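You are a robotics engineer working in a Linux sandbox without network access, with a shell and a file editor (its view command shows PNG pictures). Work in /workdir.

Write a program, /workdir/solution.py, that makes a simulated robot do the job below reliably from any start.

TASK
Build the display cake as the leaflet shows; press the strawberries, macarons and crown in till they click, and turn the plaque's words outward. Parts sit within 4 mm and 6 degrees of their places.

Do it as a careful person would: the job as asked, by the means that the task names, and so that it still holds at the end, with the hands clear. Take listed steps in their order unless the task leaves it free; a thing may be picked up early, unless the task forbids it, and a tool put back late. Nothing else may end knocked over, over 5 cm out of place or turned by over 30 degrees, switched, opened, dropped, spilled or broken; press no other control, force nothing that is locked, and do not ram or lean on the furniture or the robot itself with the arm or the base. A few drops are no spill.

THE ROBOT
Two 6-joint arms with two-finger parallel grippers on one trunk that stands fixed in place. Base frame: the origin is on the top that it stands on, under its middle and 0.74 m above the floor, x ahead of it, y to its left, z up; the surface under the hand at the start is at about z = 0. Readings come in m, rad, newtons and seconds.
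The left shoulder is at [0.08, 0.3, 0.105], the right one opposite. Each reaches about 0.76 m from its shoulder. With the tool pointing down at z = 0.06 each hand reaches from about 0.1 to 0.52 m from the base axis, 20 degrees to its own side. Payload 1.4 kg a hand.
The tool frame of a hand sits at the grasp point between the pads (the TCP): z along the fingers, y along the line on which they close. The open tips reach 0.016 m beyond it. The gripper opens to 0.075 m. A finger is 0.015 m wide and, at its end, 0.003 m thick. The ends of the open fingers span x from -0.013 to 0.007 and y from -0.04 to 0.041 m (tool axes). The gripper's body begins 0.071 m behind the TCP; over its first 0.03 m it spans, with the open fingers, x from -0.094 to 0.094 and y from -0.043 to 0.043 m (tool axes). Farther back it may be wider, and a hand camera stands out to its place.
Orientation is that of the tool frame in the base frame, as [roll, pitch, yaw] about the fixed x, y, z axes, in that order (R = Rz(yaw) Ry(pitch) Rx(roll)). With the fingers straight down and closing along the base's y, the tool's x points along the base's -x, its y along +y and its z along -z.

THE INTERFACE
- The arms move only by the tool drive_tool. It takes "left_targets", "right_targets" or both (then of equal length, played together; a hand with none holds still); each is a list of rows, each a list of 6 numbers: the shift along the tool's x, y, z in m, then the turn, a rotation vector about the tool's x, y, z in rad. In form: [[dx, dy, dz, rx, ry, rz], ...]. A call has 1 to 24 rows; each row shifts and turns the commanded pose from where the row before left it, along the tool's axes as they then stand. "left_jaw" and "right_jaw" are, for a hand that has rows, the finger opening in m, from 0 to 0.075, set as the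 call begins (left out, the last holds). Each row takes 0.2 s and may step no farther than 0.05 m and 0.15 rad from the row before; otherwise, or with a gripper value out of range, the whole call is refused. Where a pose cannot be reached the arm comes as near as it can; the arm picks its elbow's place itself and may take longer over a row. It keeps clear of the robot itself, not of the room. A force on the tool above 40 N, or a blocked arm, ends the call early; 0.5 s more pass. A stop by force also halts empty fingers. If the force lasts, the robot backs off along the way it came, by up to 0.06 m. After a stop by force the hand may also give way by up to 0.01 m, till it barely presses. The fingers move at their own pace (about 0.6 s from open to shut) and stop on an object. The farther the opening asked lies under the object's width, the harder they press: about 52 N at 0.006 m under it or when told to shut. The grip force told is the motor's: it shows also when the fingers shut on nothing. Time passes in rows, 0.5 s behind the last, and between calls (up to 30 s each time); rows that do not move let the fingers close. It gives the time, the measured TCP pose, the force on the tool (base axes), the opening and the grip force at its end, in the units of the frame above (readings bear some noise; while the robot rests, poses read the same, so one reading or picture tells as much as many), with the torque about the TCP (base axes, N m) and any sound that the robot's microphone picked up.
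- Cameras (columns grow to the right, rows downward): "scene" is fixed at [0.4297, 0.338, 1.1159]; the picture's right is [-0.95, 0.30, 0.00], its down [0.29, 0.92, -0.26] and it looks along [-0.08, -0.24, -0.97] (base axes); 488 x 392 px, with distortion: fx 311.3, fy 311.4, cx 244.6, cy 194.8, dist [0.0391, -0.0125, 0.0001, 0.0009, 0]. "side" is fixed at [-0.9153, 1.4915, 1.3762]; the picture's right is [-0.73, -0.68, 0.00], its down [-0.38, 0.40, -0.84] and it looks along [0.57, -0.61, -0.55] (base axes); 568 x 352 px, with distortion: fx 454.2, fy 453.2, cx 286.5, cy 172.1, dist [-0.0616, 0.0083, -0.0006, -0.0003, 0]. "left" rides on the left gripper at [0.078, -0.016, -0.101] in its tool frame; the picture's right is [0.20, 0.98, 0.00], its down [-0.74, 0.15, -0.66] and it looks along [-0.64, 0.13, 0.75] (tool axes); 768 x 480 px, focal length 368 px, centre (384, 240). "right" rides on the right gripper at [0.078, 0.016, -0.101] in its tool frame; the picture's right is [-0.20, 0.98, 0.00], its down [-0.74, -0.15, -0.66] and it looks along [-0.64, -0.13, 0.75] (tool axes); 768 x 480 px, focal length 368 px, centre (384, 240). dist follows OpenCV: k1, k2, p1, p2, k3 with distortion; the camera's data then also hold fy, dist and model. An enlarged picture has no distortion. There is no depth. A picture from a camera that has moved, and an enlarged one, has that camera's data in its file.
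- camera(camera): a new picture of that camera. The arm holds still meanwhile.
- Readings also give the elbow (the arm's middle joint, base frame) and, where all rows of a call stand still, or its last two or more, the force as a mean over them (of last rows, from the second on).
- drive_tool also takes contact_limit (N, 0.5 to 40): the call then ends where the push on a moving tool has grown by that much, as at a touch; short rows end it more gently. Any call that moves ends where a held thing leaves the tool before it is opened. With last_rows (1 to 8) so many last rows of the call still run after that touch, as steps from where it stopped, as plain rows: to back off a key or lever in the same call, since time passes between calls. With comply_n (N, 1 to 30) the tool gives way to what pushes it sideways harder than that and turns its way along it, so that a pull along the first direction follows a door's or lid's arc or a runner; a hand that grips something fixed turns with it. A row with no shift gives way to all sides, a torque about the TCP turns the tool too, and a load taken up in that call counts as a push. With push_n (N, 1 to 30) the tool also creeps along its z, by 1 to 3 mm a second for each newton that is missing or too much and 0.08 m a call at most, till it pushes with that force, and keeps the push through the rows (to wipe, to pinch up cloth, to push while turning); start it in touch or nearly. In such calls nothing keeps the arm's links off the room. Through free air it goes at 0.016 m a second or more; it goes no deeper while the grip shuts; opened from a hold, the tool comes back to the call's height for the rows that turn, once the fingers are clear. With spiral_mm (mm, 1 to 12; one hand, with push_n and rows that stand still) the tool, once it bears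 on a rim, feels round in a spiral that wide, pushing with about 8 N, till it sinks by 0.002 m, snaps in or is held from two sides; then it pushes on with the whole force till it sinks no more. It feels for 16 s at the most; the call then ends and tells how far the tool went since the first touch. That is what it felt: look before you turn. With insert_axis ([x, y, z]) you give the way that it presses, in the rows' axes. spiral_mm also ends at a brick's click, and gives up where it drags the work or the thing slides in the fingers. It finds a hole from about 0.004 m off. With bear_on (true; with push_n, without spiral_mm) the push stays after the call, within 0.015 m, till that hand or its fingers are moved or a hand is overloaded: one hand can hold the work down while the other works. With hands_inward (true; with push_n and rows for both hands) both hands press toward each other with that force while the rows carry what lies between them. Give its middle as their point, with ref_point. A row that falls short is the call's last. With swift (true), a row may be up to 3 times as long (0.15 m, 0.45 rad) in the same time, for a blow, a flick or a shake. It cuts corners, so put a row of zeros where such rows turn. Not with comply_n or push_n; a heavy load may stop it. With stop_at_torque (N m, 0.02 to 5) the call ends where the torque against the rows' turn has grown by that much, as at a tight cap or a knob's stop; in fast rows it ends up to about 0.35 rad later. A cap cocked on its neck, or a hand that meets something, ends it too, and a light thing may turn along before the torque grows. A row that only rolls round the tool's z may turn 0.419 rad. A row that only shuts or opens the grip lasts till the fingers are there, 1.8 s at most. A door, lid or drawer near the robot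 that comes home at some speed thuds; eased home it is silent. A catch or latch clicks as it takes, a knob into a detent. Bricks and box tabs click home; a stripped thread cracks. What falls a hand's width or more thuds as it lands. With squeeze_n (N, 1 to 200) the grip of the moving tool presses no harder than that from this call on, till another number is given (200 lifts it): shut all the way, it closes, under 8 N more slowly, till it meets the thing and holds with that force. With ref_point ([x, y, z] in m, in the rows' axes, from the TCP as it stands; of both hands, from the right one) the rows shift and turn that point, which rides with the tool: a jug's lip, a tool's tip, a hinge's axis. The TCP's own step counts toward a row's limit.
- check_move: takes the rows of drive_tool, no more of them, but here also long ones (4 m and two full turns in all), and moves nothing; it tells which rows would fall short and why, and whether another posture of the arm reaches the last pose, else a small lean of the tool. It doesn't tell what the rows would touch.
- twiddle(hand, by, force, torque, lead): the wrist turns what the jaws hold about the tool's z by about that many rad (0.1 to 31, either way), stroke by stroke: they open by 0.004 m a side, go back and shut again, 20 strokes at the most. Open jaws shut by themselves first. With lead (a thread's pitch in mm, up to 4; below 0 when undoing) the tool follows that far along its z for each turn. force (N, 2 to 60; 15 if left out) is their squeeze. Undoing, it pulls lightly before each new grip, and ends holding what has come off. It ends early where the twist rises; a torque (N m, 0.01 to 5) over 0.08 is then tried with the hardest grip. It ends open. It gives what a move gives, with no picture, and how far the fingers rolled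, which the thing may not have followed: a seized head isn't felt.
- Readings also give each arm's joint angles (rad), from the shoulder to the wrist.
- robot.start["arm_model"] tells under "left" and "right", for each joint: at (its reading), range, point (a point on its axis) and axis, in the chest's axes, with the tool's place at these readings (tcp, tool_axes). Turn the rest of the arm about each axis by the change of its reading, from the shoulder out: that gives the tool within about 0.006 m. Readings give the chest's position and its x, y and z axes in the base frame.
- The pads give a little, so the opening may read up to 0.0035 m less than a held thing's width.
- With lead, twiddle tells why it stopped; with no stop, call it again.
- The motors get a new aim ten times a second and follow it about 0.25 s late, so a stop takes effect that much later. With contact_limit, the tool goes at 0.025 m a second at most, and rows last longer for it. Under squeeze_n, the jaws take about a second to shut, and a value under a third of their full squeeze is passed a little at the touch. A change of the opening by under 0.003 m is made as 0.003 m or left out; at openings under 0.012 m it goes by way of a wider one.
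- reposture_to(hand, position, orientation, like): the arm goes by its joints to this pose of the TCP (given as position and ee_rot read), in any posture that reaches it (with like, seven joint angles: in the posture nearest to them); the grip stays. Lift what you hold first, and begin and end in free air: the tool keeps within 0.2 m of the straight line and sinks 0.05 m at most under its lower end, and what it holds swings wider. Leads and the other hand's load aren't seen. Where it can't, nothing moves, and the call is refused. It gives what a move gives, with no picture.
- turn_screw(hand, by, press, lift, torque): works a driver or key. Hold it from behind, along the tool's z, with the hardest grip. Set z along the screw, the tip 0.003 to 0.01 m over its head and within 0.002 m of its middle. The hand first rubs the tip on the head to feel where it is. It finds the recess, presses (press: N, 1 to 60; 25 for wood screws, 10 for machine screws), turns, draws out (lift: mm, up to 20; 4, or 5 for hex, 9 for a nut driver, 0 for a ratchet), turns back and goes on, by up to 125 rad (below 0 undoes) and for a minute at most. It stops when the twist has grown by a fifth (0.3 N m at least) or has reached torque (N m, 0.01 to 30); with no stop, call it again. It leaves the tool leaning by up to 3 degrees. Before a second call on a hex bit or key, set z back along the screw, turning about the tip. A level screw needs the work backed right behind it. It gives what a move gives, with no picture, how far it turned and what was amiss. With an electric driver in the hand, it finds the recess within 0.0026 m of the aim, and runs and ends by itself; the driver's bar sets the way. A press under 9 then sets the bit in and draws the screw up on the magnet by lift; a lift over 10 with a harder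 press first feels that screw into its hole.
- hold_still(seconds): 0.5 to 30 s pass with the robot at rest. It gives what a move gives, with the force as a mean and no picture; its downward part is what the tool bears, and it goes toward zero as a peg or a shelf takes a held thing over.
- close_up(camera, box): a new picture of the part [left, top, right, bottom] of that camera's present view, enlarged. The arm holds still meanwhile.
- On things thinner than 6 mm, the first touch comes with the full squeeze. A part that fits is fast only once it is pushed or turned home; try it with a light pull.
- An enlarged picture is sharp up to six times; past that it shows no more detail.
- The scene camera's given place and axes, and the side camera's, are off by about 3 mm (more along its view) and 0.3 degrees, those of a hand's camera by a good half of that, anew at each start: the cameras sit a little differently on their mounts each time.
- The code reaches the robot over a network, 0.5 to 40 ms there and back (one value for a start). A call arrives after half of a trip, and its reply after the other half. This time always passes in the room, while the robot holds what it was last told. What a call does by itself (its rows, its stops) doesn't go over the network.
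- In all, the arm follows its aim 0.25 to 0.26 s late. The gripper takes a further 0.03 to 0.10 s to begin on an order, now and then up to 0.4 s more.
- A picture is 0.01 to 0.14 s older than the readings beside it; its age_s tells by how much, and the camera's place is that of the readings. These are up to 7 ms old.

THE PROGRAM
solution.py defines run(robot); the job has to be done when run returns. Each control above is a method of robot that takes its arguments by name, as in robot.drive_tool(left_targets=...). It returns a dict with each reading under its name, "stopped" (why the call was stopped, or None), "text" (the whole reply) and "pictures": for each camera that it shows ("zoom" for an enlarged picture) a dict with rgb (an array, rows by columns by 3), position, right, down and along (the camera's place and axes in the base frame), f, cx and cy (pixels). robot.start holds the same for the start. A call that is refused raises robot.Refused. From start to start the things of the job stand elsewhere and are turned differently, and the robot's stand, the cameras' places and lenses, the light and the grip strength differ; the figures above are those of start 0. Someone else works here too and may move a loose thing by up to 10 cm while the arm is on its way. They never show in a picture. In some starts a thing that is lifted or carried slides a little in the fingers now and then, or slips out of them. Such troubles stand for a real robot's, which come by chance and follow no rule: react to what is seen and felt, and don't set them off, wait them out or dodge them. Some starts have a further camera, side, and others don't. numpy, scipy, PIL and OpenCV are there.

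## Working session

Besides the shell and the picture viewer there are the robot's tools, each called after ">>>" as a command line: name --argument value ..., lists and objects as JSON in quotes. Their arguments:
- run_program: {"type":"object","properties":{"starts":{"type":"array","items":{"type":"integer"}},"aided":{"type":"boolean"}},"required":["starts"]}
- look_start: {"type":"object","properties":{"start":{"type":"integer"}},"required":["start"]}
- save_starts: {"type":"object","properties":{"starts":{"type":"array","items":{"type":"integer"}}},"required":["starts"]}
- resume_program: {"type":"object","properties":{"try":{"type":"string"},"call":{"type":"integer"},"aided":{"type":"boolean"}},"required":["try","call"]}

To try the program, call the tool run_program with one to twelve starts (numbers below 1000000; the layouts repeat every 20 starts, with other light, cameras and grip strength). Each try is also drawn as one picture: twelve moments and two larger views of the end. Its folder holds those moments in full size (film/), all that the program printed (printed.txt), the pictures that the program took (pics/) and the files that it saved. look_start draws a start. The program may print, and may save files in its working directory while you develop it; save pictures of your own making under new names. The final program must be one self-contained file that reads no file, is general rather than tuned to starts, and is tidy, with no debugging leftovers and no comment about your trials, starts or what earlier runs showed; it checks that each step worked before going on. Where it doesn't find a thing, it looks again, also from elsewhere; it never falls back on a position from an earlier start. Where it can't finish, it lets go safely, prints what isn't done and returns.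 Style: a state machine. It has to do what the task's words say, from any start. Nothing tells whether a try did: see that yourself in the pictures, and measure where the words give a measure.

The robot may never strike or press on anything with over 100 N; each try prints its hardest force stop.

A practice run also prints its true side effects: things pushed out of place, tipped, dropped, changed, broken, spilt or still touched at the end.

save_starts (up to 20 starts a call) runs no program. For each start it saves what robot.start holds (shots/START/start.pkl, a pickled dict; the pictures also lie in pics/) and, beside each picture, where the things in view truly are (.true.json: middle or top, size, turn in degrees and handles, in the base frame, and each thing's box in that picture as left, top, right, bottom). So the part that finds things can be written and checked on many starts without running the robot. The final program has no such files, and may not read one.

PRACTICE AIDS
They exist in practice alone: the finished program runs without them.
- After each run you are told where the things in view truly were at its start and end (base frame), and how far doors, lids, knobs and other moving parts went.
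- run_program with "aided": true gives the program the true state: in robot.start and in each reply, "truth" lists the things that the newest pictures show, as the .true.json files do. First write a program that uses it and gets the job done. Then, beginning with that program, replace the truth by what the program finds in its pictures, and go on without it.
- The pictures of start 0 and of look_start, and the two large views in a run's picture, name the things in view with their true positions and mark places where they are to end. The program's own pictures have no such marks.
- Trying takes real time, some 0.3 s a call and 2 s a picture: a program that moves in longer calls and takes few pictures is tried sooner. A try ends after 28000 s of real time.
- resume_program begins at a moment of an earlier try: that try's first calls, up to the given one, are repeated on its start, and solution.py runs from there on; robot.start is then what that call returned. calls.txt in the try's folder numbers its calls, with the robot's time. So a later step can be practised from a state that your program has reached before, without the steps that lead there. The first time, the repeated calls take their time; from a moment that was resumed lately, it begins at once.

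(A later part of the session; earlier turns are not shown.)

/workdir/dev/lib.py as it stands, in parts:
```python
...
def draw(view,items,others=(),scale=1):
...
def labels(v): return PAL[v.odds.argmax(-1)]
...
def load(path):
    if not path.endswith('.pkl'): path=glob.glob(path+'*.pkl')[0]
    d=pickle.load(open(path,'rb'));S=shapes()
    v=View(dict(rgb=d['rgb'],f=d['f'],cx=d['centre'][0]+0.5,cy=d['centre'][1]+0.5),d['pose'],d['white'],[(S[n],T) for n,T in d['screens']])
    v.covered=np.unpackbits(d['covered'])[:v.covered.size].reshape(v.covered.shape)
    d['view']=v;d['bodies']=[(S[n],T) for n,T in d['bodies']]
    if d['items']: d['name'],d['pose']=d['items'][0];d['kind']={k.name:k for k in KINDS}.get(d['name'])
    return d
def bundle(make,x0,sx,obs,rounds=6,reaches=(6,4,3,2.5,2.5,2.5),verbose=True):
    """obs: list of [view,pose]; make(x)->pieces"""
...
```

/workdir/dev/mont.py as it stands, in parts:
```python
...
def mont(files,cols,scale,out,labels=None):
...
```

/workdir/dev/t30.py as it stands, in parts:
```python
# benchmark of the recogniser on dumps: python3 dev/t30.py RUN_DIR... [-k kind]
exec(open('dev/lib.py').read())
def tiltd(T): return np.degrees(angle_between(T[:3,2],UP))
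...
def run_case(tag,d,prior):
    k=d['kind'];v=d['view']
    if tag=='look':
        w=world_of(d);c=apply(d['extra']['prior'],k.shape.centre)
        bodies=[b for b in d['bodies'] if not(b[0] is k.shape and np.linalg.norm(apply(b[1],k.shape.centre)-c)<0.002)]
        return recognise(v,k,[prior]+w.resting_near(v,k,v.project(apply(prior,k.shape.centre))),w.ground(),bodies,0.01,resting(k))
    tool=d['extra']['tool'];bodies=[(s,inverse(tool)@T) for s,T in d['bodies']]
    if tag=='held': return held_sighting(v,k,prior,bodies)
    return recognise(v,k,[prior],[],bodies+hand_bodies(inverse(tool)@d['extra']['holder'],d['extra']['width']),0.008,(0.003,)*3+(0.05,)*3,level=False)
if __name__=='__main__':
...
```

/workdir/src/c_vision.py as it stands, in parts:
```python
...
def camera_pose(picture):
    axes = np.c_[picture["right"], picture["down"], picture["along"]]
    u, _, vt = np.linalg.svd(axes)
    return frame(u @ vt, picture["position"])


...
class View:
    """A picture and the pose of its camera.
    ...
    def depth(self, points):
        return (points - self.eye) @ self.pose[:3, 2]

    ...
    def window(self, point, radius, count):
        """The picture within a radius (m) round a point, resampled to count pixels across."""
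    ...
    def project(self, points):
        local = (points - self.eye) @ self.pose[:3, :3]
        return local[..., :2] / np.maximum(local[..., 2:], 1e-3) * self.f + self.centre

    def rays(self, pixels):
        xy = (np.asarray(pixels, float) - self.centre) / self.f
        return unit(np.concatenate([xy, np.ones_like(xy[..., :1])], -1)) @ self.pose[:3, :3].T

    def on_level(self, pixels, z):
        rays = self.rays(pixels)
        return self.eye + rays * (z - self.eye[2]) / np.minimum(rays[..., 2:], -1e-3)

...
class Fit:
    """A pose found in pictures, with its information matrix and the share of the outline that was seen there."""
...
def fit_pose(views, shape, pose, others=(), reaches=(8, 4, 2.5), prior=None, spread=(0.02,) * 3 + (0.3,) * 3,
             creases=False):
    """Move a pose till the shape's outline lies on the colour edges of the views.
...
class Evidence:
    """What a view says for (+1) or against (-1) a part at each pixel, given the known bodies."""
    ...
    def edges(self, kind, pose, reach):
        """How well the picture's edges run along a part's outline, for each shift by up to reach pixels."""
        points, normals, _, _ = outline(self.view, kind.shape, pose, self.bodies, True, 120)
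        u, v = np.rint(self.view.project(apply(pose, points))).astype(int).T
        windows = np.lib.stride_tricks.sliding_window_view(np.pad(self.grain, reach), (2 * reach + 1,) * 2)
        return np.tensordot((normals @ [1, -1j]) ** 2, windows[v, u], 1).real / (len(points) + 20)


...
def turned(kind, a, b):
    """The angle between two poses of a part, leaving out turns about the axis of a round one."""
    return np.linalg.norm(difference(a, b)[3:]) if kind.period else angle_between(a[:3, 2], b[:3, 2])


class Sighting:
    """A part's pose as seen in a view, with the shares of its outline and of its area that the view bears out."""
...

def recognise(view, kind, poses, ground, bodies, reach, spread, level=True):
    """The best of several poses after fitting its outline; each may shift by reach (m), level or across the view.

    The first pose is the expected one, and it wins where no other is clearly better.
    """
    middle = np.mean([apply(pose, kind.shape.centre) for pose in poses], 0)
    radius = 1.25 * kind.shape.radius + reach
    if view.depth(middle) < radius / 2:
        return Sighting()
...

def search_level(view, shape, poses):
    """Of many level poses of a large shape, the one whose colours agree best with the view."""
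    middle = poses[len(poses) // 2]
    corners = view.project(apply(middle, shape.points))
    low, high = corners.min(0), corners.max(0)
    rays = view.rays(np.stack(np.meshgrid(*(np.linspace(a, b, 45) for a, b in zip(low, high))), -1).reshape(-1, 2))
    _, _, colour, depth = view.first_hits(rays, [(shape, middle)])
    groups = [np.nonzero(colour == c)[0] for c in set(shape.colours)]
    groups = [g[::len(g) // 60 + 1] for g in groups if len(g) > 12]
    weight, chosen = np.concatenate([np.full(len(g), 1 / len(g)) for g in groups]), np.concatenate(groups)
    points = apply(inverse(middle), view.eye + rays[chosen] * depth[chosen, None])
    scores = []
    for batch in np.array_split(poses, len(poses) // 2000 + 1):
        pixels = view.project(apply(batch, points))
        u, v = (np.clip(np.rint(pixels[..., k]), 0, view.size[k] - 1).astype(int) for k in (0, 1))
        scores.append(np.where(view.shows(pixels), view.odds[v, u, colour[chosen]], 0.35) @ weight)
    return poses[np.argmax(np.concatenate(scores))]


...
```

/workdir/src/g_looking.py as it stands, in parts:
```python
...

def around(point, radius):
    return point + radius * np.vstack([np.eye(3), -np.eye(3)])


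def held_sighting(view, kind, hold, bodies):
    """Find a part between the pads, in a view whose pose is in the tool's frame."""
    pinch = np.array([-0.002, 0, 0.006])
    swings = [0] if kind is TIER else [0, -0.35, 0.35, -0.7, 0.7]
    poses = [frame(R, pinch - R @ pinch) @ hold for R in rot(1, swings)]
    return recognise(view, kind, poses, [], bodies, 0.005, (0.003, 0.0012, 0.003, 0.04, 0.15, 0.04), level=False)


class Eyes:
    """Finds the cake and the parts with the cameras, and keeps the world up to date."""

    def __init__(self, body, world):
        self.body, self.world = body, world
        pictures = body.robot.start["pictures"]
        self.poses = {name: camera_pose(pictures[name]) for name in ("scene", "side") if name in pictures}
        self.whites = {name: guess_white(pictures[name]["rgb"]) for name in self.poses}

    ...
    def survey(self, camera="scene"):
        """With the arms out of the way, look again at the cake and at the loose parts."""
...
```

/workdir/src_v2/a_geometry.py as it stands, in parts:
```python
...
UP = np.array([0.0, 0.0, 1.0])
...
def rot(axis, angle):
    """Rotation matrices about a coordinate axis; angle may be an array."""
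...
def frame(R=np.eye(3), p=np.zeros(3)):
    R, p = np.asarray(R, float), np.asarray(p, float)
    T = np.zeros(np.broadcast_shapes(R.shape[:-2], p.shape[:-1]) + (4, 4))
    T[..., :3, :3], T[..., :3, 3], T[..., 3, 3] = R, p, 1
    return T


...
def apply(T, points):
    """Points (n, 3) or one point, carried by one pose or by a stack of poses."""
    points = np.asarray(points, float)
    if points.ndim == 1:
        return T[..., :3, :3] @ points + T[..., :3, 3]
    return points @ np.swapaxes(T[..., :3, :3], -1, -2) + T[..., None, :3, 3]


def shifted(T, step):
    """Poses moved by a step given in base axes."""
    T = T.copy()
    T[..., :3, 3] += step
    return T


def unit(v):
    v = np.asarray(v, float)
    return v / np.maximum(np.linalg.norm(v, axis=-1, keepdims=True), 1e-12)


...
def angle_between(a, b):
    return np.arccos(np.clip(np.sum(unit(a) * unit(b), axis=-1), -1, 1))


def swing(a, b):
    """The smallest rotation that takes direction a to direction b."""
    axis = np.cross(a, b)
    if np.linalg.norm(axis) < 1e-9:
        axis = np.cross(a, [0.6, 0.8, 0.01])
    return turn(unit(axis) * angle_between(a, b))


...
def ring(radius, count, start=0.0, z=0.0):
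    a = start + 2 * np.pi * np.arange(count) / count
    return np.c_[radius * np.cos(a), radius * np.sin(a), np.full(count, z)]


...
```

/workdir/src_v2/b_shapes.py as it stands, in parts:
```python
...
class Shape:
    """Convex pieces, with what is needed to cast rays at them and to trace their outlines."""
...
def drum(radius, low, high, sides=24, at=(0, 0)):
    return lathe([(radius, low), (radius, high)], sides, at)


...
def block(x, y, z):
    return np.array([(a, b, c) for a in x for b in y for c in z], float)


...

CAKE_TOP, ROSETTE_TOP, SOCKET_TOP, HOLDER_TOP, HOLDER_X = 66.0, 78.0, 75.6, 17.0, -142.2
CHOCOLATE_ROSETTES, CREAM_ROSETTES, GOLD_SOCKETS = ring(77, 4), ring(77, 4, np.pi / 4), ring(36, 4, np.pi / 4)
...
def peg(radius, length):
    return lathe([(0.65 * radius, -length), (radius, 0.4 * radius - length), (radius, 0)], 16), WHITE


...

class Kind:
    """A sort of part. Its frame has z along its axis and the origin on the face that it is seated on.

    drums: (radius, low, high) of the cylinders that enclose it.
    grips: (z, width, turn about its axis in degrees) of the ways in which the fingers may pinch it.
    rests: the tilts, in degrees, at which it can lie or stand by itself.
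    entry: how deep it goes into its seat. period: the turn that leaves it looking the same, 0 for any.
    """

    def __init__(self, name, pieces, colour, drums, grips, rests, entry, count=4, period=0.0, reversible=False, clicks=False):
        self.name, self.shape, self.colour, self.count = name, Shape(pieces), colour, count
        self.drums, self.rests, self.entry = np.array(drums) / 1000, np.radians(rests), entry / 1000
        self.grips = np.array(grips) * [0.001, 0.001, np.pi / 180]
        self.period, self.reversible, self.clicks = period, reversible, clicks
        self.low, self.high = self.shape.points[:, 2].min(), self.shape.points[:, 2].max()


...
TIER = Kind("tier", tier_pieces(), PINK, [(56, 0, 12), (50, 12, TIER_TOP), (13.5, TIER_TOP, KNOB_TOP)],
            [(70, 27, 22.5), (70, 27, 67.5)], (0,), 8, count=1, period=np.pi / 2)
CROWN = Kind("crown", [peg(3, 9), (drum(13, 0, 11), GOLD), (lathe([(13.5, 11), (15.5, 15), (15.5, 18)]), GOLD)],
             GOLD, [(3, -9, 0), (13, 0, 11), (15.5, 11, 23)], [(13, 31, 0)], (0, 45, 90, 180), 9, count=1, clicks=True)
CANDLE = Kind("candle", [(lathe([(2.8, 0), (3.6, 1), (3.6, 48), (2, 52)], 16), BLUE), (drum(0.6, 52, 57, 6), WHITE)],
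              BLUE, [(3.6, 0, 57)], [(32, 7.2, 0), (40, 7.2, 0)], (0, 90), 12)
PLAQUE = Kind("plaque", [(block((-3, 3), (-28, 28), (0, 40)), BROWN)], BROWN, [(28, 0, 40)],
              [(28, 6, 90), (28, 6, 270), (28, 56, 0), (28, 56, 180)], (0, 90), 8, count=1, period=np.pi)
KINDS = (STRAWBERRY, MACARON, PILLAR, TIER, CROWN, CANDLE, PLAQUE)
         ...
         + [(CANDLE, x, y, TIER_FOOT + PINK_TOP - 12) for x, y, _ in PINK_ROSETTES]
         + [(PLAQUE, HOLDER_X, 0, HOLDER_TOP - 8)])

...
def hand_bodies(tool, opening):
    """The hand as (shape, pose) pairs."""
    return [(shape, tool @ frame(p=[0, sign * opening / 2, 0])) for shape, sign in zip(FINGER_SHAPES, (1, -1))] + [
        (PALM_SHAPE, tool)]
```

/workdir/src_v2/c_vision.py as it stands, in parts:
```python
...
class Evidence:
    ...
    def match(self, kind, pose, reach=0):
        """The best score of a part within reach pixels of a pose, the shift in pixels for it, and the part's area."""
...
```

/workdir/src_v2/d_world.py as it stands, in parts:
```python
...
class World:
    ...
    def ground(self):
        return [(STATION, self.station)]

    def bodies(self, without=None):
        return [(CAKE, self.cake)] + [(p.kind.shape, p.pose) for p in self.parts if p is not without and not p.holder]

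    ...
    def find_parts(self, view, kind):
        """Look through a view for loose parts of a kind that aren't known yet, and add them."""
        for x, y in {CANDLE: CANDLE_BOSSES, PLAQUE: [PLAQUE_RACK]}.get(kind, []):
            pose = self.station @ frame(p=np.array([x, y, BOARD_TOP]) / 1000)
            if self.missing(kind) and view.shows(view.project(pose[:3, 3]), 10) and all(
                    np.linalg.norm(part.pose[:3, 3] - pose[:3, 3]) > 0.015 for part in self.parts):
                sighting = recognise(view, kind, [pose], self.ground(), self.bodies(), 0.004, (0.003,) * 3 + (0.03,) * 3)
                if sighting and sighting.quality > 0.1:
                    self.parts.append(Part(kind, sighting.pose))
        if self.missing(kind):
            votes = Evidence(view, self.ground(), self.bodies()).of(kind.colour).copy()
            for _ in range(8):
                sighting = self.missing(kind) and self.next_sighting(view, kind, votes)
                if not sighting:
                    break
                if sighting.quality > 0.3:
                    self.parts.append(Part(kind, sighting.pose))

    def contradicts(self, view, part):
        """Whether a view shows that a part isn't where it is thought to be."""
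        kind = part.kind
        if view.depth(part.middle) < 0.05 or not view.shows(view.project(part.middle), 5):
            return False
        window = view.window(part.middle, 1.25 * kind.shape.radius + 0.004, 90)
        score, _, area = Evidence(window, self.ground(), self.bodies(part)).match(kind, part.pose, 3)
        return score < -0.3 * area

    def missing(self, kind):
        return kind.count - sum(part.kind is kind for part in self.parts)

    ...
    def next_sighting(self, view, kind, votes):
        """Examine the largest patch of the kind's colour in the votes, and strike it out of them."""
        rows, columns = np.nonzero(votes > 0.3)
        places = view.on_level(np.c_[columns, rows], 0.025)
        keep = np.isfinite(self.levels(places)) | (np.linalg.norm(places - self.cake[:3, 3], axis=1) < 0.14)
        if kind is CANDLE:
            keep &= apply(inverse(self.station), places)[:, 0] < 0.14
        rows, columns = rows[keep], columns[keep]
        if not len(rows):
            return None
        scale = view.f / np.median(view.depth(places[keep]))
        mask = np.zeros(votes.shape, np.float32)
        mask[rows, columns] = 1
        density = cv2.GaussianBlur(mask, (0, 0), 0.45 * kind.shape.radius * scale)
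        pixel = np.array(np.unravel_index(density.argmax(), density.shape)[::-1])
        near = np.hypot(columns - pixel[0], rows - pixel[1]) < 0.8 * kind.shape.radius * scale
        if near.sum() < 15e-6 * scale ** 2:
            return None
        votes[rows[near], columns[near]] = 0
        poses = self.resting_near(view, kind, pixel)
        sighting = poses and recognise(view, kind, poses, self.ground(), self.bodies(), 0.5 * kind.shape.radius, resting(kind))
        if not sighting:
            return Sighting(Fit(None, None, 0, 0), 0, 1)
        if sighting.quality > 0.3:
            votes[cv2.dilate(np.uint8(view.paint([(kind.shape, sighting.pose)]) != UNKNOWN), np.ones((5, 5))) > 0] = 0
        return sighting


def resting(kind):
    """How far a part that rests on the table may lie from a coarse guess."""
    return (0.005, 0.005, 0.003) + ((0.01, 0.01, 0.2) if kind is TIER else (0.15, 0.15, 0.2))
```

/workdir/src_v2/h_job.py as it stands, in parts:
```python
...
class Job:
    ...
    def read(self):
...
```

View /workdir/view/a.png

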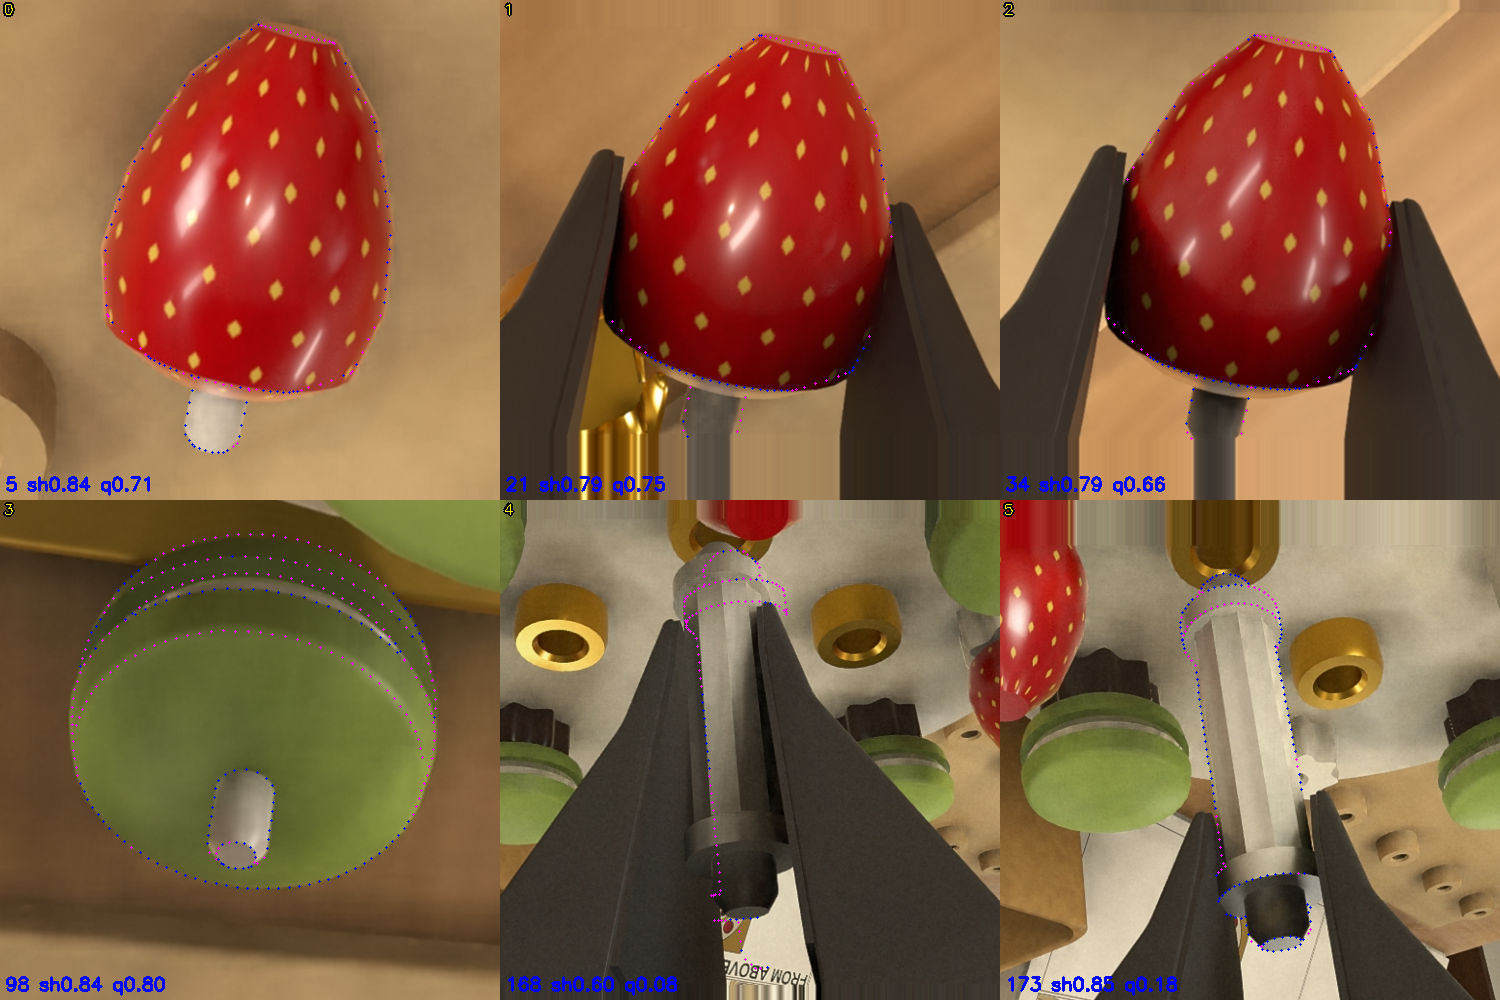

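```bash
cd /workdir; python3 - <<'E'
p='src/c_vision.py';s=open(p).read()
a=s.index("def recognise");b=s.index("def search_level")
s=s[:a]+'''def recognise(view, kind, poses, ground, bodies, spread, level=True, expected=None):
    """The best of several poses after fitting its outline; each may shift, level or across the view, within spread.

    The expected pose, where there is one, wins unless another is clearly better.
    """
    middle, reach = np.mean([apply(pose, kind.shape.centre) for pose in poses], 0), 1.7 * max(spread[:3])
    radius = 1.25 * kind.shape.radius + reach
    if view.depth(middle) < radius / 2:
        return Sighting()
    pitch = min(kind.shape.radius / 32, 0.001)
    evidence, steps = Evidence(view.window(middle, radius, int(2 * radius / pitch)), ground, bodies), int(reach / pitch)
    shifts = np.stack(np.meshgrid(*[np.arange(-steps, steps + 1)] * 2), -1).reshape(-1, 2)
    colours = [evidence.colours(kind, pose, steps) for pose in poses]
    usual_area, coarse = np.mean([area for _, area in colours]), []
    for pose, (votes, _) in zip(poses, colours):
        centre = apply(pose, kind.shape.centre)
        pixels = evidence.view.project(centre) + shifts
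        moves = (evidence.view.on_level(pixels, centre[2]) if level
                 else view.eye + evidence.view.rays(pixels) * np.linalg.norm(centre - view.eye)) - centre
        scores = (votes / usual_area + 1.5 * evidence.edges(kind, pose, steps)).ravel() - 0.03 * np.sum((moves / spread[:3]) ** 2, 1)
        coarse.append((scores.max(), shifted(pose, moves[scores.argmax()]), pose))
    coarse.sort(key=lambda entry: -entry[0])
    fine = view.window(middle, radius, int(min(2 * radius * view.f / view.depth(middle), 4 * radius / pitch)))
    pixel, starts = fine.f / evidence.view.f, []
    for score, pose, prior in coarse:
        if score >= coarse[0][0] - 0.4 and len(starts) < 4 and all(turned(kind, pose, other) > 0.25 for other, _, _ in starts):
            starts.append((pose, prior, (max(3 * pixel, 4), max(2 * pixel, 3), 3, 2.5, 2.5)))
    if expected is not None:
        starts.append((expected, min(poses, key=lambda pose: turned(kind, pose, expected)), (4, 3, 2.5, 2.5)))
    ranked = []
    for pose, prior, reaches in starts:
        fit = fit_pose([fine], kind.shape, pose, bodies, reaches, prior, spread, pixel > 1.2)
        votes, area = evidence.colours(kind, fit.pose)
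        rank = fit.share + 0.5 * votes.max() / usual_area + 0.03 * (pose is expected)
        ranked.append((rank, Sighting(fit.pose, fit.share, votes.max() / area)))
    return max(ranked, key=lambda entry: entry[0])[1]


'''+s[b:]
open(p,'w').write(s)
p='src/g_looking.py';s=open(p).read()
a=s.index("def around");b=s.index("class Eyes")
s=s[:a]+'''def around(point, radius):
    return point + radius * unit(block(*[(-1, 0, 1)] * 3))


def held_sighting(view, kind, hold, bodies):
    """Find a part between the pads, in a view whose pose is in the tool's frame."""
    pinch = np.array([-0.002, 0, 0.006])
    square = frame(swing(hold[:3, 2], hold[:3, 2] * [1, 0, 1]) @ hold[:3, :3], hold[:3, 3] * [1, 0, 1])
    square = shifted(square, (apply(hold, kind.shape.centre) - apply(square, kind.shape.centre)) * [1, 0, 1])
    poses = [frame(R, pinch - R @ pinch) @ square for R in rot(1, 0.16 * np.arange(-5, 6) / (3 if kind is TIER else 1))]
    return recognise(view, kind, poses, [], bodies, (0.004, 0.0012, 0.004, 0.04, 0.12, 0.04), False, hold)


'''+s[b:]
open(p,'w').write(s)
p='src/d_world.py';s=open(p).read()
s=s.replace("return (0.005, 0.005, 0.003) + (","return (0.007, 0.007, 0.003) + (")
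open(p,'w').write(s)
p='dev/t30.py';s=open(p).read()
s=s.replace("w.ground(),bodies,0.01,resting(k))","w.ground(),bodies,resting(k),True,prior)").replace("d['extra']['width']),0.008,(0.003,)*3+(0.05,)*3,level=False)","d['extra']['width']),(0.004,)*3+(0.06,)*3,False,prior)")
open(p,'w').write(s)
p='src/b_shapes.py';s=open(p).read()
s=s.replace("frame(p=[0, sign * opening / 2, 0])","frame(p=[0, sign * (opening / 2 + 0.0015), 0])")
open(p,'w').write(s)
p='dev/lib.py';s=open(p).read()
s=s.replace("[(S[n],T) for n,T in d['screens']])","[(S[n],T@frame(p=[0,{'f0':.0015,'f1':-.0015}.get(n,0)*('012_' in path),0])) for n,T in d['screens']])")
open(p,'w').write(s)
E
time python3 dev/t30.py runs/012_start0
```

```text
d005_look_strawberry  e3.0 a7 sh0.90 q0.74 |  e2.9 a7 sh0.93 q0.73 |  e2.9 a7 sh0.91 q0.73
d021_held_strawberry  e1.1 a12 sh0.83 q0.73 |  e1.5 a8 sh0.79 q0.75 |  e1.5 a7 sh0.77 q0.74
d034_held_strawberry  e3.5 a5 sh0.83 q0.68 |  e2.1 a11 sh0.78 q0.65 |  e2.3 a10 sh0.77 q0.65
d100_offered_macaron  e5.0 a3 sh0.96 q0.94 |  e5.0 a3 sh0.96 q0.94 |  e4.8 a3 sh0.96 q0.94
d122_held_macaron  e1.0 a9 sh0.94 q0.91 |  e1.3 a14 sh0.93 q0.91 |  e0.9 a11 sh0.95 q0.91
d168_held_pillar NONE e0.6 a0 sh0.67 q-0.05 | NONE e1.0 a0 sh0.65 q-0.05 | NONE e1.1 a1 sh0.61 q-0.05
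d187_held_pillar NONE e20.3 a46 sh0.38 q0.56 | NONE e18.9 a39 sh0.33 q0.56 | NONE e20.2 a48 sh0.42 q0.57
138 bad 21 0.22s each
('strawberry', 'look') 12 share [0.77 0.83 0.9 ] q [0.59 0.61 0.69]
('strawberry', 'held') 24 share [0.85 0.85 0.88] q [0.62 0.63 0.68]
('strawberry', 'offered') 9 share [0.9  0.91 0.91] q [0.47 0.48 0.5 ]
('macaron', 'held') 24 share [0.71 0.73 0.76] q [0.36 0.53 0.77]
('macaron', 'look') 15 share [0.65 0.75 0.81] q [0.66 0.7  0.81]
('pillar', 'look') 12 share [0.93 0.94 0.94] q [0.67 0.7  0.81]
('pillar', 'held') 21 share [0.61 0.77 0.86] q [-0.05  0.17  0.35]
('pillar', 'offered') 3 share [0.9  0.91 0.92] q [0.19 0.19 0.19]
real	0m30.969s
user	0m52.406s
sys	0m0.104s
```

```bash
cd /workdir; python3 - <<'E'
p='src/c_vision.py';s=open(p).read()
s=s.replace("rank = fit.share + 0.5 * votes.max() / usual_area + 0.03","rank = fit.share + 0.4 * min(votes.max() / usual_area, 0.6) + 0.03")
open(p,'w').write(s)
E
python3 dev/t30.py runs/012_start0 | head -12; cat dev/t13.py; ls runs/006_start14; python3 - <<'E'
import sys;sys.path.insert(0,'dev')
from lib import *
data,tr,mount=pickle.load(open('runs/008_start8/geo.pkl','rb'))
ims=[]
for d in data:
    if d['name'] in('crown',): ims.append(cv2.resize(d['zoom']['rgb'][110:400,280:570,::-1],None,fx=2.4,fy=2.4,interpolation=cv2.INTER_CUBIC))
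mont(ims,2,1,'view/a.png')
E
```

```text
d005_look_strawberry  e3.0 a7 sh0.90 q0.74 |  e2.9 a7 sh0.93 q0.73 |  e2.9 a7 sh0.91 q0.73
d021_held_strawberry  e1.1 a12 sh0.83 q0.73 |  e1.5 a8 sh0.79 q0.75 |  e1.5 a7 sh0.77 q0.74
d034_held_strawberry  e3.5 a5 sh0.83 q0.68 |  e2.1 a11 sh0.78 q0.65 |  e2.3 a10 sh0.77 q0.65
d100_offered_macaron  e5.0 a3 sh0.96 q0.94 |  e5.0 a3 sh0.96 q0.94 |  e4.8 a3 sh0.96 q0.94
d122_held_macaron  e1.0 a9 sh0.94 q0.91 |  e1.3 a14 sh0.93 q0.91 |  e0.9 a11 sh0.95 q0.91
d168_held_pillar NONE e0.6 a0 sh0.67 q-0.05 | NONE e1.0 a0 sh0.65 q-0.05 | NONE e1.1 a1 sh0.61 q-0.05
d187_held_pillar  e1.1 a0 sh0.67 q0.20 | NONE e2.2 a5 sh0.61 q0.14 |  e1.2 a0 sh0.68 q0.20
138 bad 19 0.23s each
('strawberry', 'look') 12 share [0.77 0.83 0.9 ] q [0.59 0.61 0.69]
('strawberry', 'held') 24 share [0.85 0.85 0.88] q [0.62 0.63 0.68]
('strawberry', 'offered') 9 share [0.9  0.91 0.91] q [0.47 0.48 0.5 ]
('macaron', 'held') 24 share [0.71 0.73 0.76] q [0.36 0.53 0.77]
exec(open('dev/lib.py').read())
def orthov(v,C,x0,x1,y0,y1,s,z=0.01):
    Y,X=np.meshgrid(np.arange(y1,y0,-1/s),np.arange(x1,x0,-1/s))
    px=v.project(apply(C,np.stack([X,Y,0*X+z],-1).reshape(-1,3))).reshape(X.shape+(2,))
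    return sample(v.rgb,px),v.shows(px)
if __name__=='__main__':
    SV={}
    for s in range(20):
        pics,tr=survey(s);p=pics['C'];C=true_cake(tr)
        v=View(p,camera_pose(p),guess_white(p['rgb']))
        f=fit_pose([v],CAKE,best_shift(v,CAKE,C,reach=30),reaches=(8,4,2.5,2.5),spread=(0.05,)*3+(0.005,0.005,0.1))
        if f.share<0.4: print('bad',s);continue
        d=difference(C,f.pose);d[5]=0
        fix=nudged(f.pose,d)@inverse(f.pose)
        pl=[t for t in tr if 'plaque' in t['name']][0];ca=np.array([t['centre'] for t in tr if 'candle' in t['name']])
        ca=ca[np.argsort(ca[:,0])]
        yaw=np.arctan2(*(np.array(pl['centre'])-ca[0])[1::-1])
        P=frame(rot(2,np.radians(pl['yaw']+90)),np.r_[pl['centre'][:2],0])
        print(s,round(np.degrees(yaw)-pl['yaw']-90,1),pl['yaw'],(apply(inverse(P),ca)[:,:2]*1000).round().ravel(),(apply(inverse(P),C[:3,3])[:2]*1000).round(),round(np.degrees(yaw_of(inverse(P)@C))))
        SV[s]=(fix,v.white,fix@f.pose,np.vstack([pl['centre'],ca]))
    pickle.dump(SV,open('dev/scenefix.pkl','wb'))
calls.txt
film
film.png
pics
printed.txt
solution.py
survey.pkl
```

View /workdir/view/a.png

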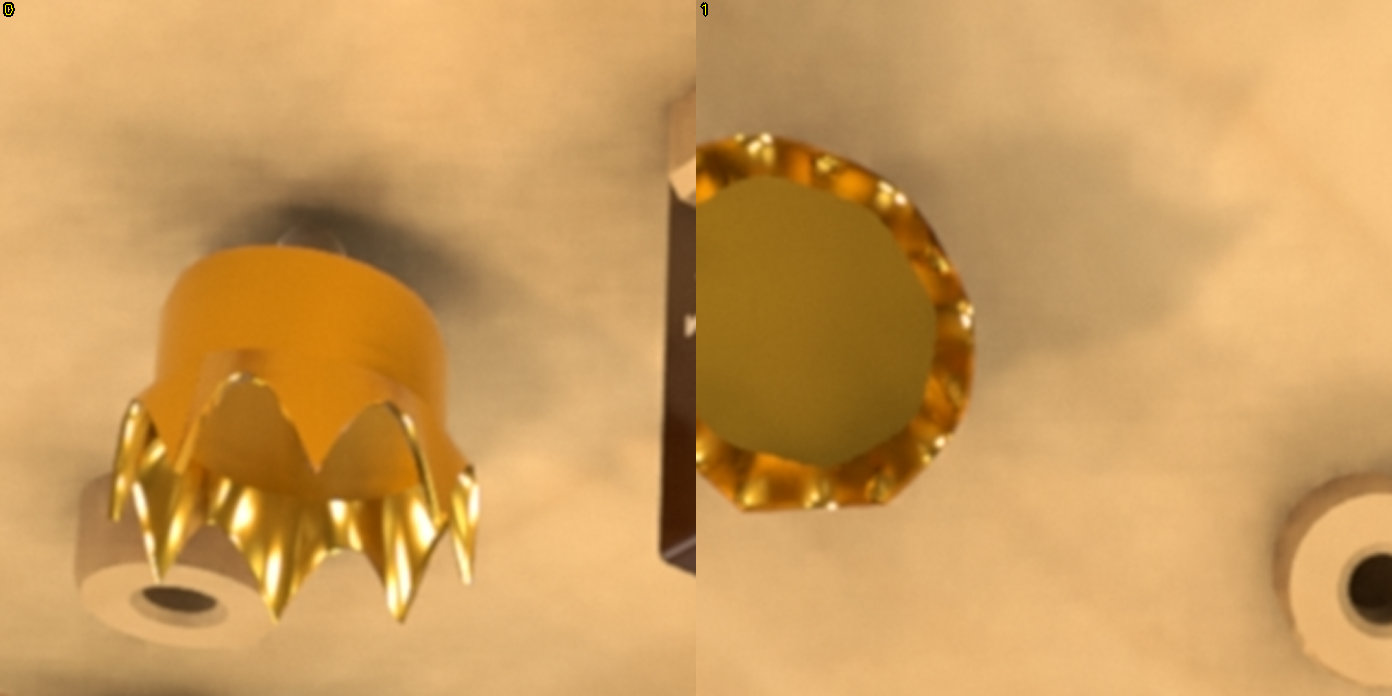

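```bash
cd /workdir; cat > dev/t32.py <<'E'
import sys;sys.argv.append('x')
exec(open('dev/t14.py').read())
def make(x):
    r0,h0,rv,zv,rt,zt,zm=x
    pieces=[peg(3,9),(drum(r0,0,h0),GOLD)]
    for k in range(8):
        pts=[(r-d,a,z) for d in (0,1.5) for r,a,z in ((rt,0,zt),(rt,0,zm),(rv,-1,zv),(rv,1,zv),(r0,-1,h0),(r0,1,h0),(r0,0,h0))]
        pieces.append((np.array([(r*np.cos((2*k+a)*np.pi/8),r*np.sin((2*k+a)*np.pi/8),z) for r,a,z in pts]),GOLD))
    return pieces
x0=np.array([13,10,14,13,16,23,17.]);sh=Shape(make(x0))
W=pickle.load(open('dev/worlds.pkl','rb'));obs=[]
def start(v,P,reaches,sp):
    fs=[fit_pose([v],sh,P@frame(rot(2,a)),reaches=reaches,creases=True,spread=sp) for a in np.arange(4)*np.pi/16]
    f=max(fs,key=lambda f:f.share);print(round(f.share,2),end=' ');return f.pose
for s in (3,7,17,9,13,19,6):
    P=[P for n,P in W[s][2] if n=='crown'][0];v=views[s]['L'].window(apply(P,CROWN.shape.centre),0.03,120)
    obs.append([v,start(v,P,(8,5,4,3),(0.003,)*3+(0.15,)*3)])
data,tr,mount=pickle.load(open('runs/008_start8/geo.pkl','rb'))
for d,uv in zip([d for d in data if d['name']=='crown'],((405,280),(313,245))):
    z=d['zoom'];v=View(z,camera_pose(z),(255,225,185));c=v.on_level(np.array(uv,float),0.026);P=frame(p=c-[0,0,0.009])
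    obs.append([v,start(v,P,(25,18,12,8,5,4,3),(0.01,)*3+(0.15,)*3)])
print()
for n in range(2): x,S=bundle(make,x0,[1,2,2,2,2,3,3],obs,reaches=(5,4,3,3,2.5,2.5));x0=x
ims=[draw(o[0].window(apply(o[1],S.centre),0.026,380),[(S,o[1])]) for o in obs];mont(ims,5,0.8,'view/a.png')
print([round(np.degrees(angle_between(o[1][:3,2],UP))) for o in obs],[round(1000*apply(o[1],S.points)[:,2].min()) for o in obs])
E
python3 dev/t32.py
```

```text
0.61 0.59 0.55 0.6 0.56 0.54 0.5 0.53 0.45 
[12.89  9.38 14.1  12.92 16.03 22.81 16.92] [0.54 0.61 0.55 0.64 0.62 0.51 0.45 0.49 0.45]
[12.74  8.18 14.26 12.84 16.06 22.72 16.98] [0.65 0.65 0.58 0.63 0.6  0.55 0.52 0.49 0.49]
sd [0.07 0.41 0.06 0.16 0.06 0.14 0.15]
[12.73  7.42 14.35 12.87 16.11 22.65 17.06] [0.55 0.59 0.55 0.72 0.66 0.48 0.47 0.56 0.48]
[12.61  6.78 14.56 12.78 16.2  22.57 17.38] [0.66 0.61 0.56 0.66 0.63 0.53 0.52 0.53 0.47]
sd [0.07 0.28 0.06 0.15 0.06 0.14 0.14]
[97, 84, 89, 6, 1, 6, 5, 4, 15] [8, -18, -8, -5, 11, -1, -7, 18, 23]
```

View /workdir/view/a.png

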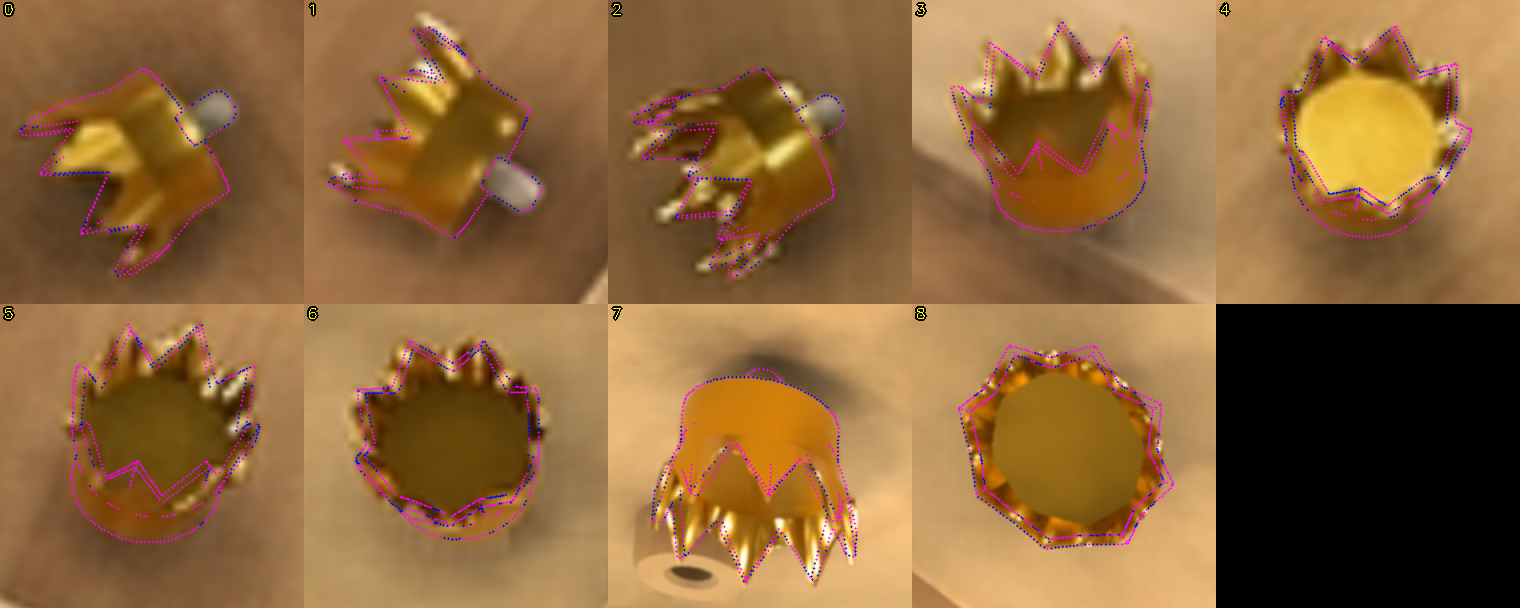

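```bash
cd /workdir; python3 - <<'E'
p='src/b_shapes.py';s=open(p).read()
s=s.replace("66.0, 78.0, 75.6, 17.0, -142.2","66.0, 78.0, 76.0, 17.0, -142.2")
s=s.replace('''class Kind:''','''def crown_pieces():
    corners = ((16, 0, 22.8), (16, 0, 17), (14.3, -1, 12.8), (14.3, 1, 12.8), (12.8, -1, 10), (12.8, 1, 10), (12.8, 0, 10))
    spike = np.vstack([ring(r - wall, 1, side * np.pi / 8, z) for wall in (0, 0.8) for r, side, z in corners])
    return [peg(3, 9), (drum(12.8, 0, 10), GOLD)] + [(spike @ R, GOLD) for R in rot(2, np.arange(8) * np.pi / 4)]


class Kind:''')
s=s.replace('''    entry: how deep it goes into its seat. period: the turn that leaves it looking the same, 0 for any.
    """

    def __init__(self, name, pieces, colour, drums, grips, rests, entry, count=4, period=0.0, reversible=False, clicks=False):
''','''    entry: how deep it goes into its seat. period: the turn that leaves it fitting its seat, 0 for any.
    spins: the turns about its axis, in degrees, that tell apart how a part that fits in any turn can look.
    """

    def __init__(self, name, pieces, colour, drums, grips, rests, entry, count=4, period=0.0, spins=(0,), reversible=False,
                 clicks=False):
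''')
s=s.replace('''        self.period, self.reversible, self.clicks = period, reversible, clicks
''','''        self.period, self.spins, self.reversible, self.clicks = period, frame(rot(2, np.radians(spins))), reversible, clicks
''')
a=s.index('CROWN = Kind');b=s.index('CANDLE = Kind')
s=s[:a]+'''CROWN = Kind("crown", crown_pieces(), GOLD, [(3, -9, 0), (13, 0, 11), (15.5, 11, 23)], [(14, 31, 0)], (0, 48, 87, 180), 9,
             count=1, spins=(0, 15, 30), clicks=True)
'''+s[b:]
s=s.replace("PLAQUE, HOLDER_X, 0, HOLDER_TOP - 8)","PLAQUE, HOLDER_X, 0, 8)").replace("(0, 90), 8, count=1, period=np.pi)","(0, 90), 9, count=1, period=np.pi)")
open(p,'w').write(s)

p='src/c_vision.py';s=open(p).read()
s=s.replace('''    middle, reach = np.mean([apply(pose, kind.shape.centre) for pose in poses], 0), 1.7 * max(spread[:3])
''','''    poses = [pose @ spin for pose in poses for spin in kind.spins]
    middle, reach = np.mean([apply(pose, kind.shape.centre) for pose in poses], 0), 1.7 * max(spread[:3])
''')
s=s.replace('''        fit = fit_pose([fine], kind.shape, pose, bodies, reaches, prior, spread, pixel > 1.2)
''','''        weights = np.diag(1 / np.array(spread))
        if not kind.period:
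            weights[3:, 3:] -= 0.9 * weights[3:, 3:] @ np.outer(pose[:3, 2], pose[:3, 2])
        fit = fit_pose([fine], kind.shape, pose, bodies, reaches, prior, weights.T @ weights, pixel > 1.2)
''')
open(p,'w').write(s)

p='src/d_world.py';s=open(p).read()
s=s.replace('''recognise(view, kind, [pose], self.ground(), self.bodies(), 0.004, (0.003,) * 3 + (0.03,) * 3)
                if sighting and sighting.quality > 0.1:''','''recognise(view, kind, [pose], self.ground(), self.bodies(), (0.002,) * 3 + (0.03,) * 3)
                if sighting or sighting.quality > 0.25:''')
s=s.replace('''                sighting = self.missing(kind) and self.next_sighting(view, kind, votes)
                if not sighting:
                    break
''','''                sighting = self.next_sighting(view, kind, votes) if self.missing(kind) else None
                if sighting is None:
                    break
''')
s=s.replace('''        score, _, area = Evidence(window, self.ground(), self.bodies(part)).match(kind, part.pose, 3)
        return score < -0.3 * area''','''        votes, area = Evidence(window, self.ground(), self.bodies(part)).colours(kind, part.pose, 3)
        return votes.max() < -0.3 * area''')
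s=s.replace('''        sighting = poses and recognise(view, kind, poses, self.ground(), self.bodies(), 0.5 * kind.shape.radius, resting(kind))
        if not sighting:
            return Sighting(Fit(None, None, 0, 0), 0, 1)
''','''        spread = resting(kind, 0.33 * kind.shape.radius)
        sighting = recognise(view, kind, poses, self.ground(), self.bodies(), spread) if poses else Sighting()
''')
s=s.replace('''def resting(kind):
    """How far a part that rests on the table may lie from a coarse guess."""
    return (0.007, 0.007, 0.003) + (''','''def resting(kind, shift=0.007):
    """How far a part that rests on the table may lie from a coarse guess."""
    return (shift, shift, 0.002) + (''')
open(p,'w').write(s)
E
time python3 dev/t24.py
```

```text
0 3.8s 19 [1.  0.9 0.5 0.9] tier [-2. -4. -4.] tilt 0/0
1 12.4s 17 [1.7 0.6 0.3 0.7] 
2 3.4s 19 [0.7 0.9 0.5 0.5] tier [ 1. -5. -4.] tilt 0/0
3 3.4s 19 [0.5 0.5 0.5 0.3] macaron [-1.  6. -3.] tilt 34/0
4 3.7s 19 [0.8 0.6 0.5 0.6] macaron [ 2.  3. -1.] tilt 35/0
5 4.7s 19 [0.8 0.9 0.5 0.6] pillar [  1.  -6. -11.] tilt 0/0; plaque [203. 179. -10.] tilt 2/0
6 3.6s 19 [0.8 1.1 1.7 0.7] pillar [ 0.  1. -6.] tilt 88/87; pillar [  3.   0. -10.] tilt 1/0; pillar [  1.  -2. -10.] tilt 0/0; plaque [ 75. 203. -10.] tilt 5/0; macaron [ 4.  4. -1.] tilt 34/0; macaron [ 4.  7. -2.] tilt 43/0
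7 3.4s 19 [0.8 0.5 0.5 1.4] macaron [-2.  7. -3.] tilt 37/0
8 3.5s 19 [0.7 0.5 0.5 1. ] strawberry [-2. -1.  1.] tilt 90/107
9 6.6s 13 [26.  17.  10.7  5.6] pillar [-46.  19. -26.] tilt 89/0; pillar [-39. 194. -27.] tilt 91/0; pillar [-68. 135. -27.] tilt 91/0; pillar [ 38. 257.  10.] tilt 91/90; NONE upper tier; candle [-63.  16. -27.] tilt 93/0; candle [-20.  61. -27.] tilt 93/0; candle [ 32.  12. -27.] tilt 93/0; plaque [180. 182.  -9.] tilt 4/0; macaron [ 11.  18. -12.] tilt 2/0; strawberry [-6. -2.  2.] tilt 106/106
10 5.2s 18 [1.1 1.3 0.2 0.8] plaque [216. 189. -10.] tilt 1/0
11 3.5s 19 [0.8 0.6 0.5 0.7] strawberry [-2. -6.  8.] tilt 4/106; strawberry [-2. -2.  2.] tilt 91/106
12 3.6s 19 [1.  0.6 0.5 1.4] strawberry [-1. -1.  2.] tilt 91/106
13 3.4s 19 [1.8 0.4 0.5 1. ] macaron [ 0.  5. -1.] tilt 37/0; macaron [-2.  5. -1.] tilt 32/0
15 3.4s 19 [1.1 1.4 0.5 0.4] macaron [-1.  4.  2.] tilt 4/38
16 3.6s 19 [1.4 0.4 0.6 1.1] plaque [ 89. 199. -10.] tilt 7/0; macaron [ 1.  4. -1.] tilt 34/0; strawberry [-1. -1.  1.] tilt 87/107
17 3.6s 19 [0.9 0.6 0.5 1.1] macaron [-2.  5. -1.] tilt 35/0; macaron [ 0.  7. -3.] tilt 37/0
18 4.1s 17 [2.4 1.1 0.5 3.2] candle [ 54. -42.  -1.] tilt 4/0; candle [89.  9. -1.] tilt 4/0; macaron [-2.  5. -1.] tilt 35/0; strawberry [0. 1. 2.] tilt 91/106; macaron [ 1.  6. -3.] tilt 35/0
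19 3.5s 19 [1.5 0.5 1.3 0.9] pillar [ -2.   2. -10.] tilt 1/0; macaron [ 27. -66.  -3.] tilt 36/0; macaron [-2.  4. -1.] tilt 36/0
real	1m24.403s
user	2m21.783s
sys	0m0.699s
```

```bash
cd /workdir; cat > dev/t33.py <<'E'
import sys;a=sys.argv[1:];sys.argv.append('x')
exec(open('dev/t14.py').read())
W=pickle.load(open('dev/worlds.pkl','rb'));KN={k.name:k for k in KINDS};ims=[]
for it in a:
    s,name=it.split(':');s=int(s);pics,tr=survey(s);v=views[s]['R' if name in('pillar','candle','tier') else 'L']
    P=[P for n,P in W[s][2] if n==name];k=KN[name]
    T=[t for t in tr if name in t['name']]
    e=[min(np.linalg.norm(apply(p,k.shape.centre)-t['centre']) for p in P) for t in T];t=T[int(np.argmax(e))]
    w=v.window(np.array(t['centre']),0.045,300);im=draw(w,[(k.shape,p) for p in P]);ims+= [im,labels(w)]
    print(it,v.f/v.depth(np.array(t['centre']))/1000,v.white.round())
mont(ims,6,0.85,'view/a.png')
E
python3 dev/t33.py 3:macaron 6:macaron 17:macaron 5:plaque 10:plaque 6:pillar 18:candle 11:strawberry 2:tier
```

```text
3:macaron 0.8390127961598949 [222. 201. 170.]
6:macaron 0.8250951384745604 [244. 230. 194.]
17:macaron 0.8429293360691928 [190. 176. 149.]
5:plaque 0.8702100804129752 [202. 188. 162.]
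10:plaque 0.8647546576556705 [233. 209. 179.]
6:pillar 0.8284634090262506 [244. 230. 194.]
18:candle 0.855032897423935 [231. 208. 174.]
11:strawberry 0.8163144475451234 [251. 231. 195.]
2:tier 0.8818210149825694 [228. 216. 196.]
```

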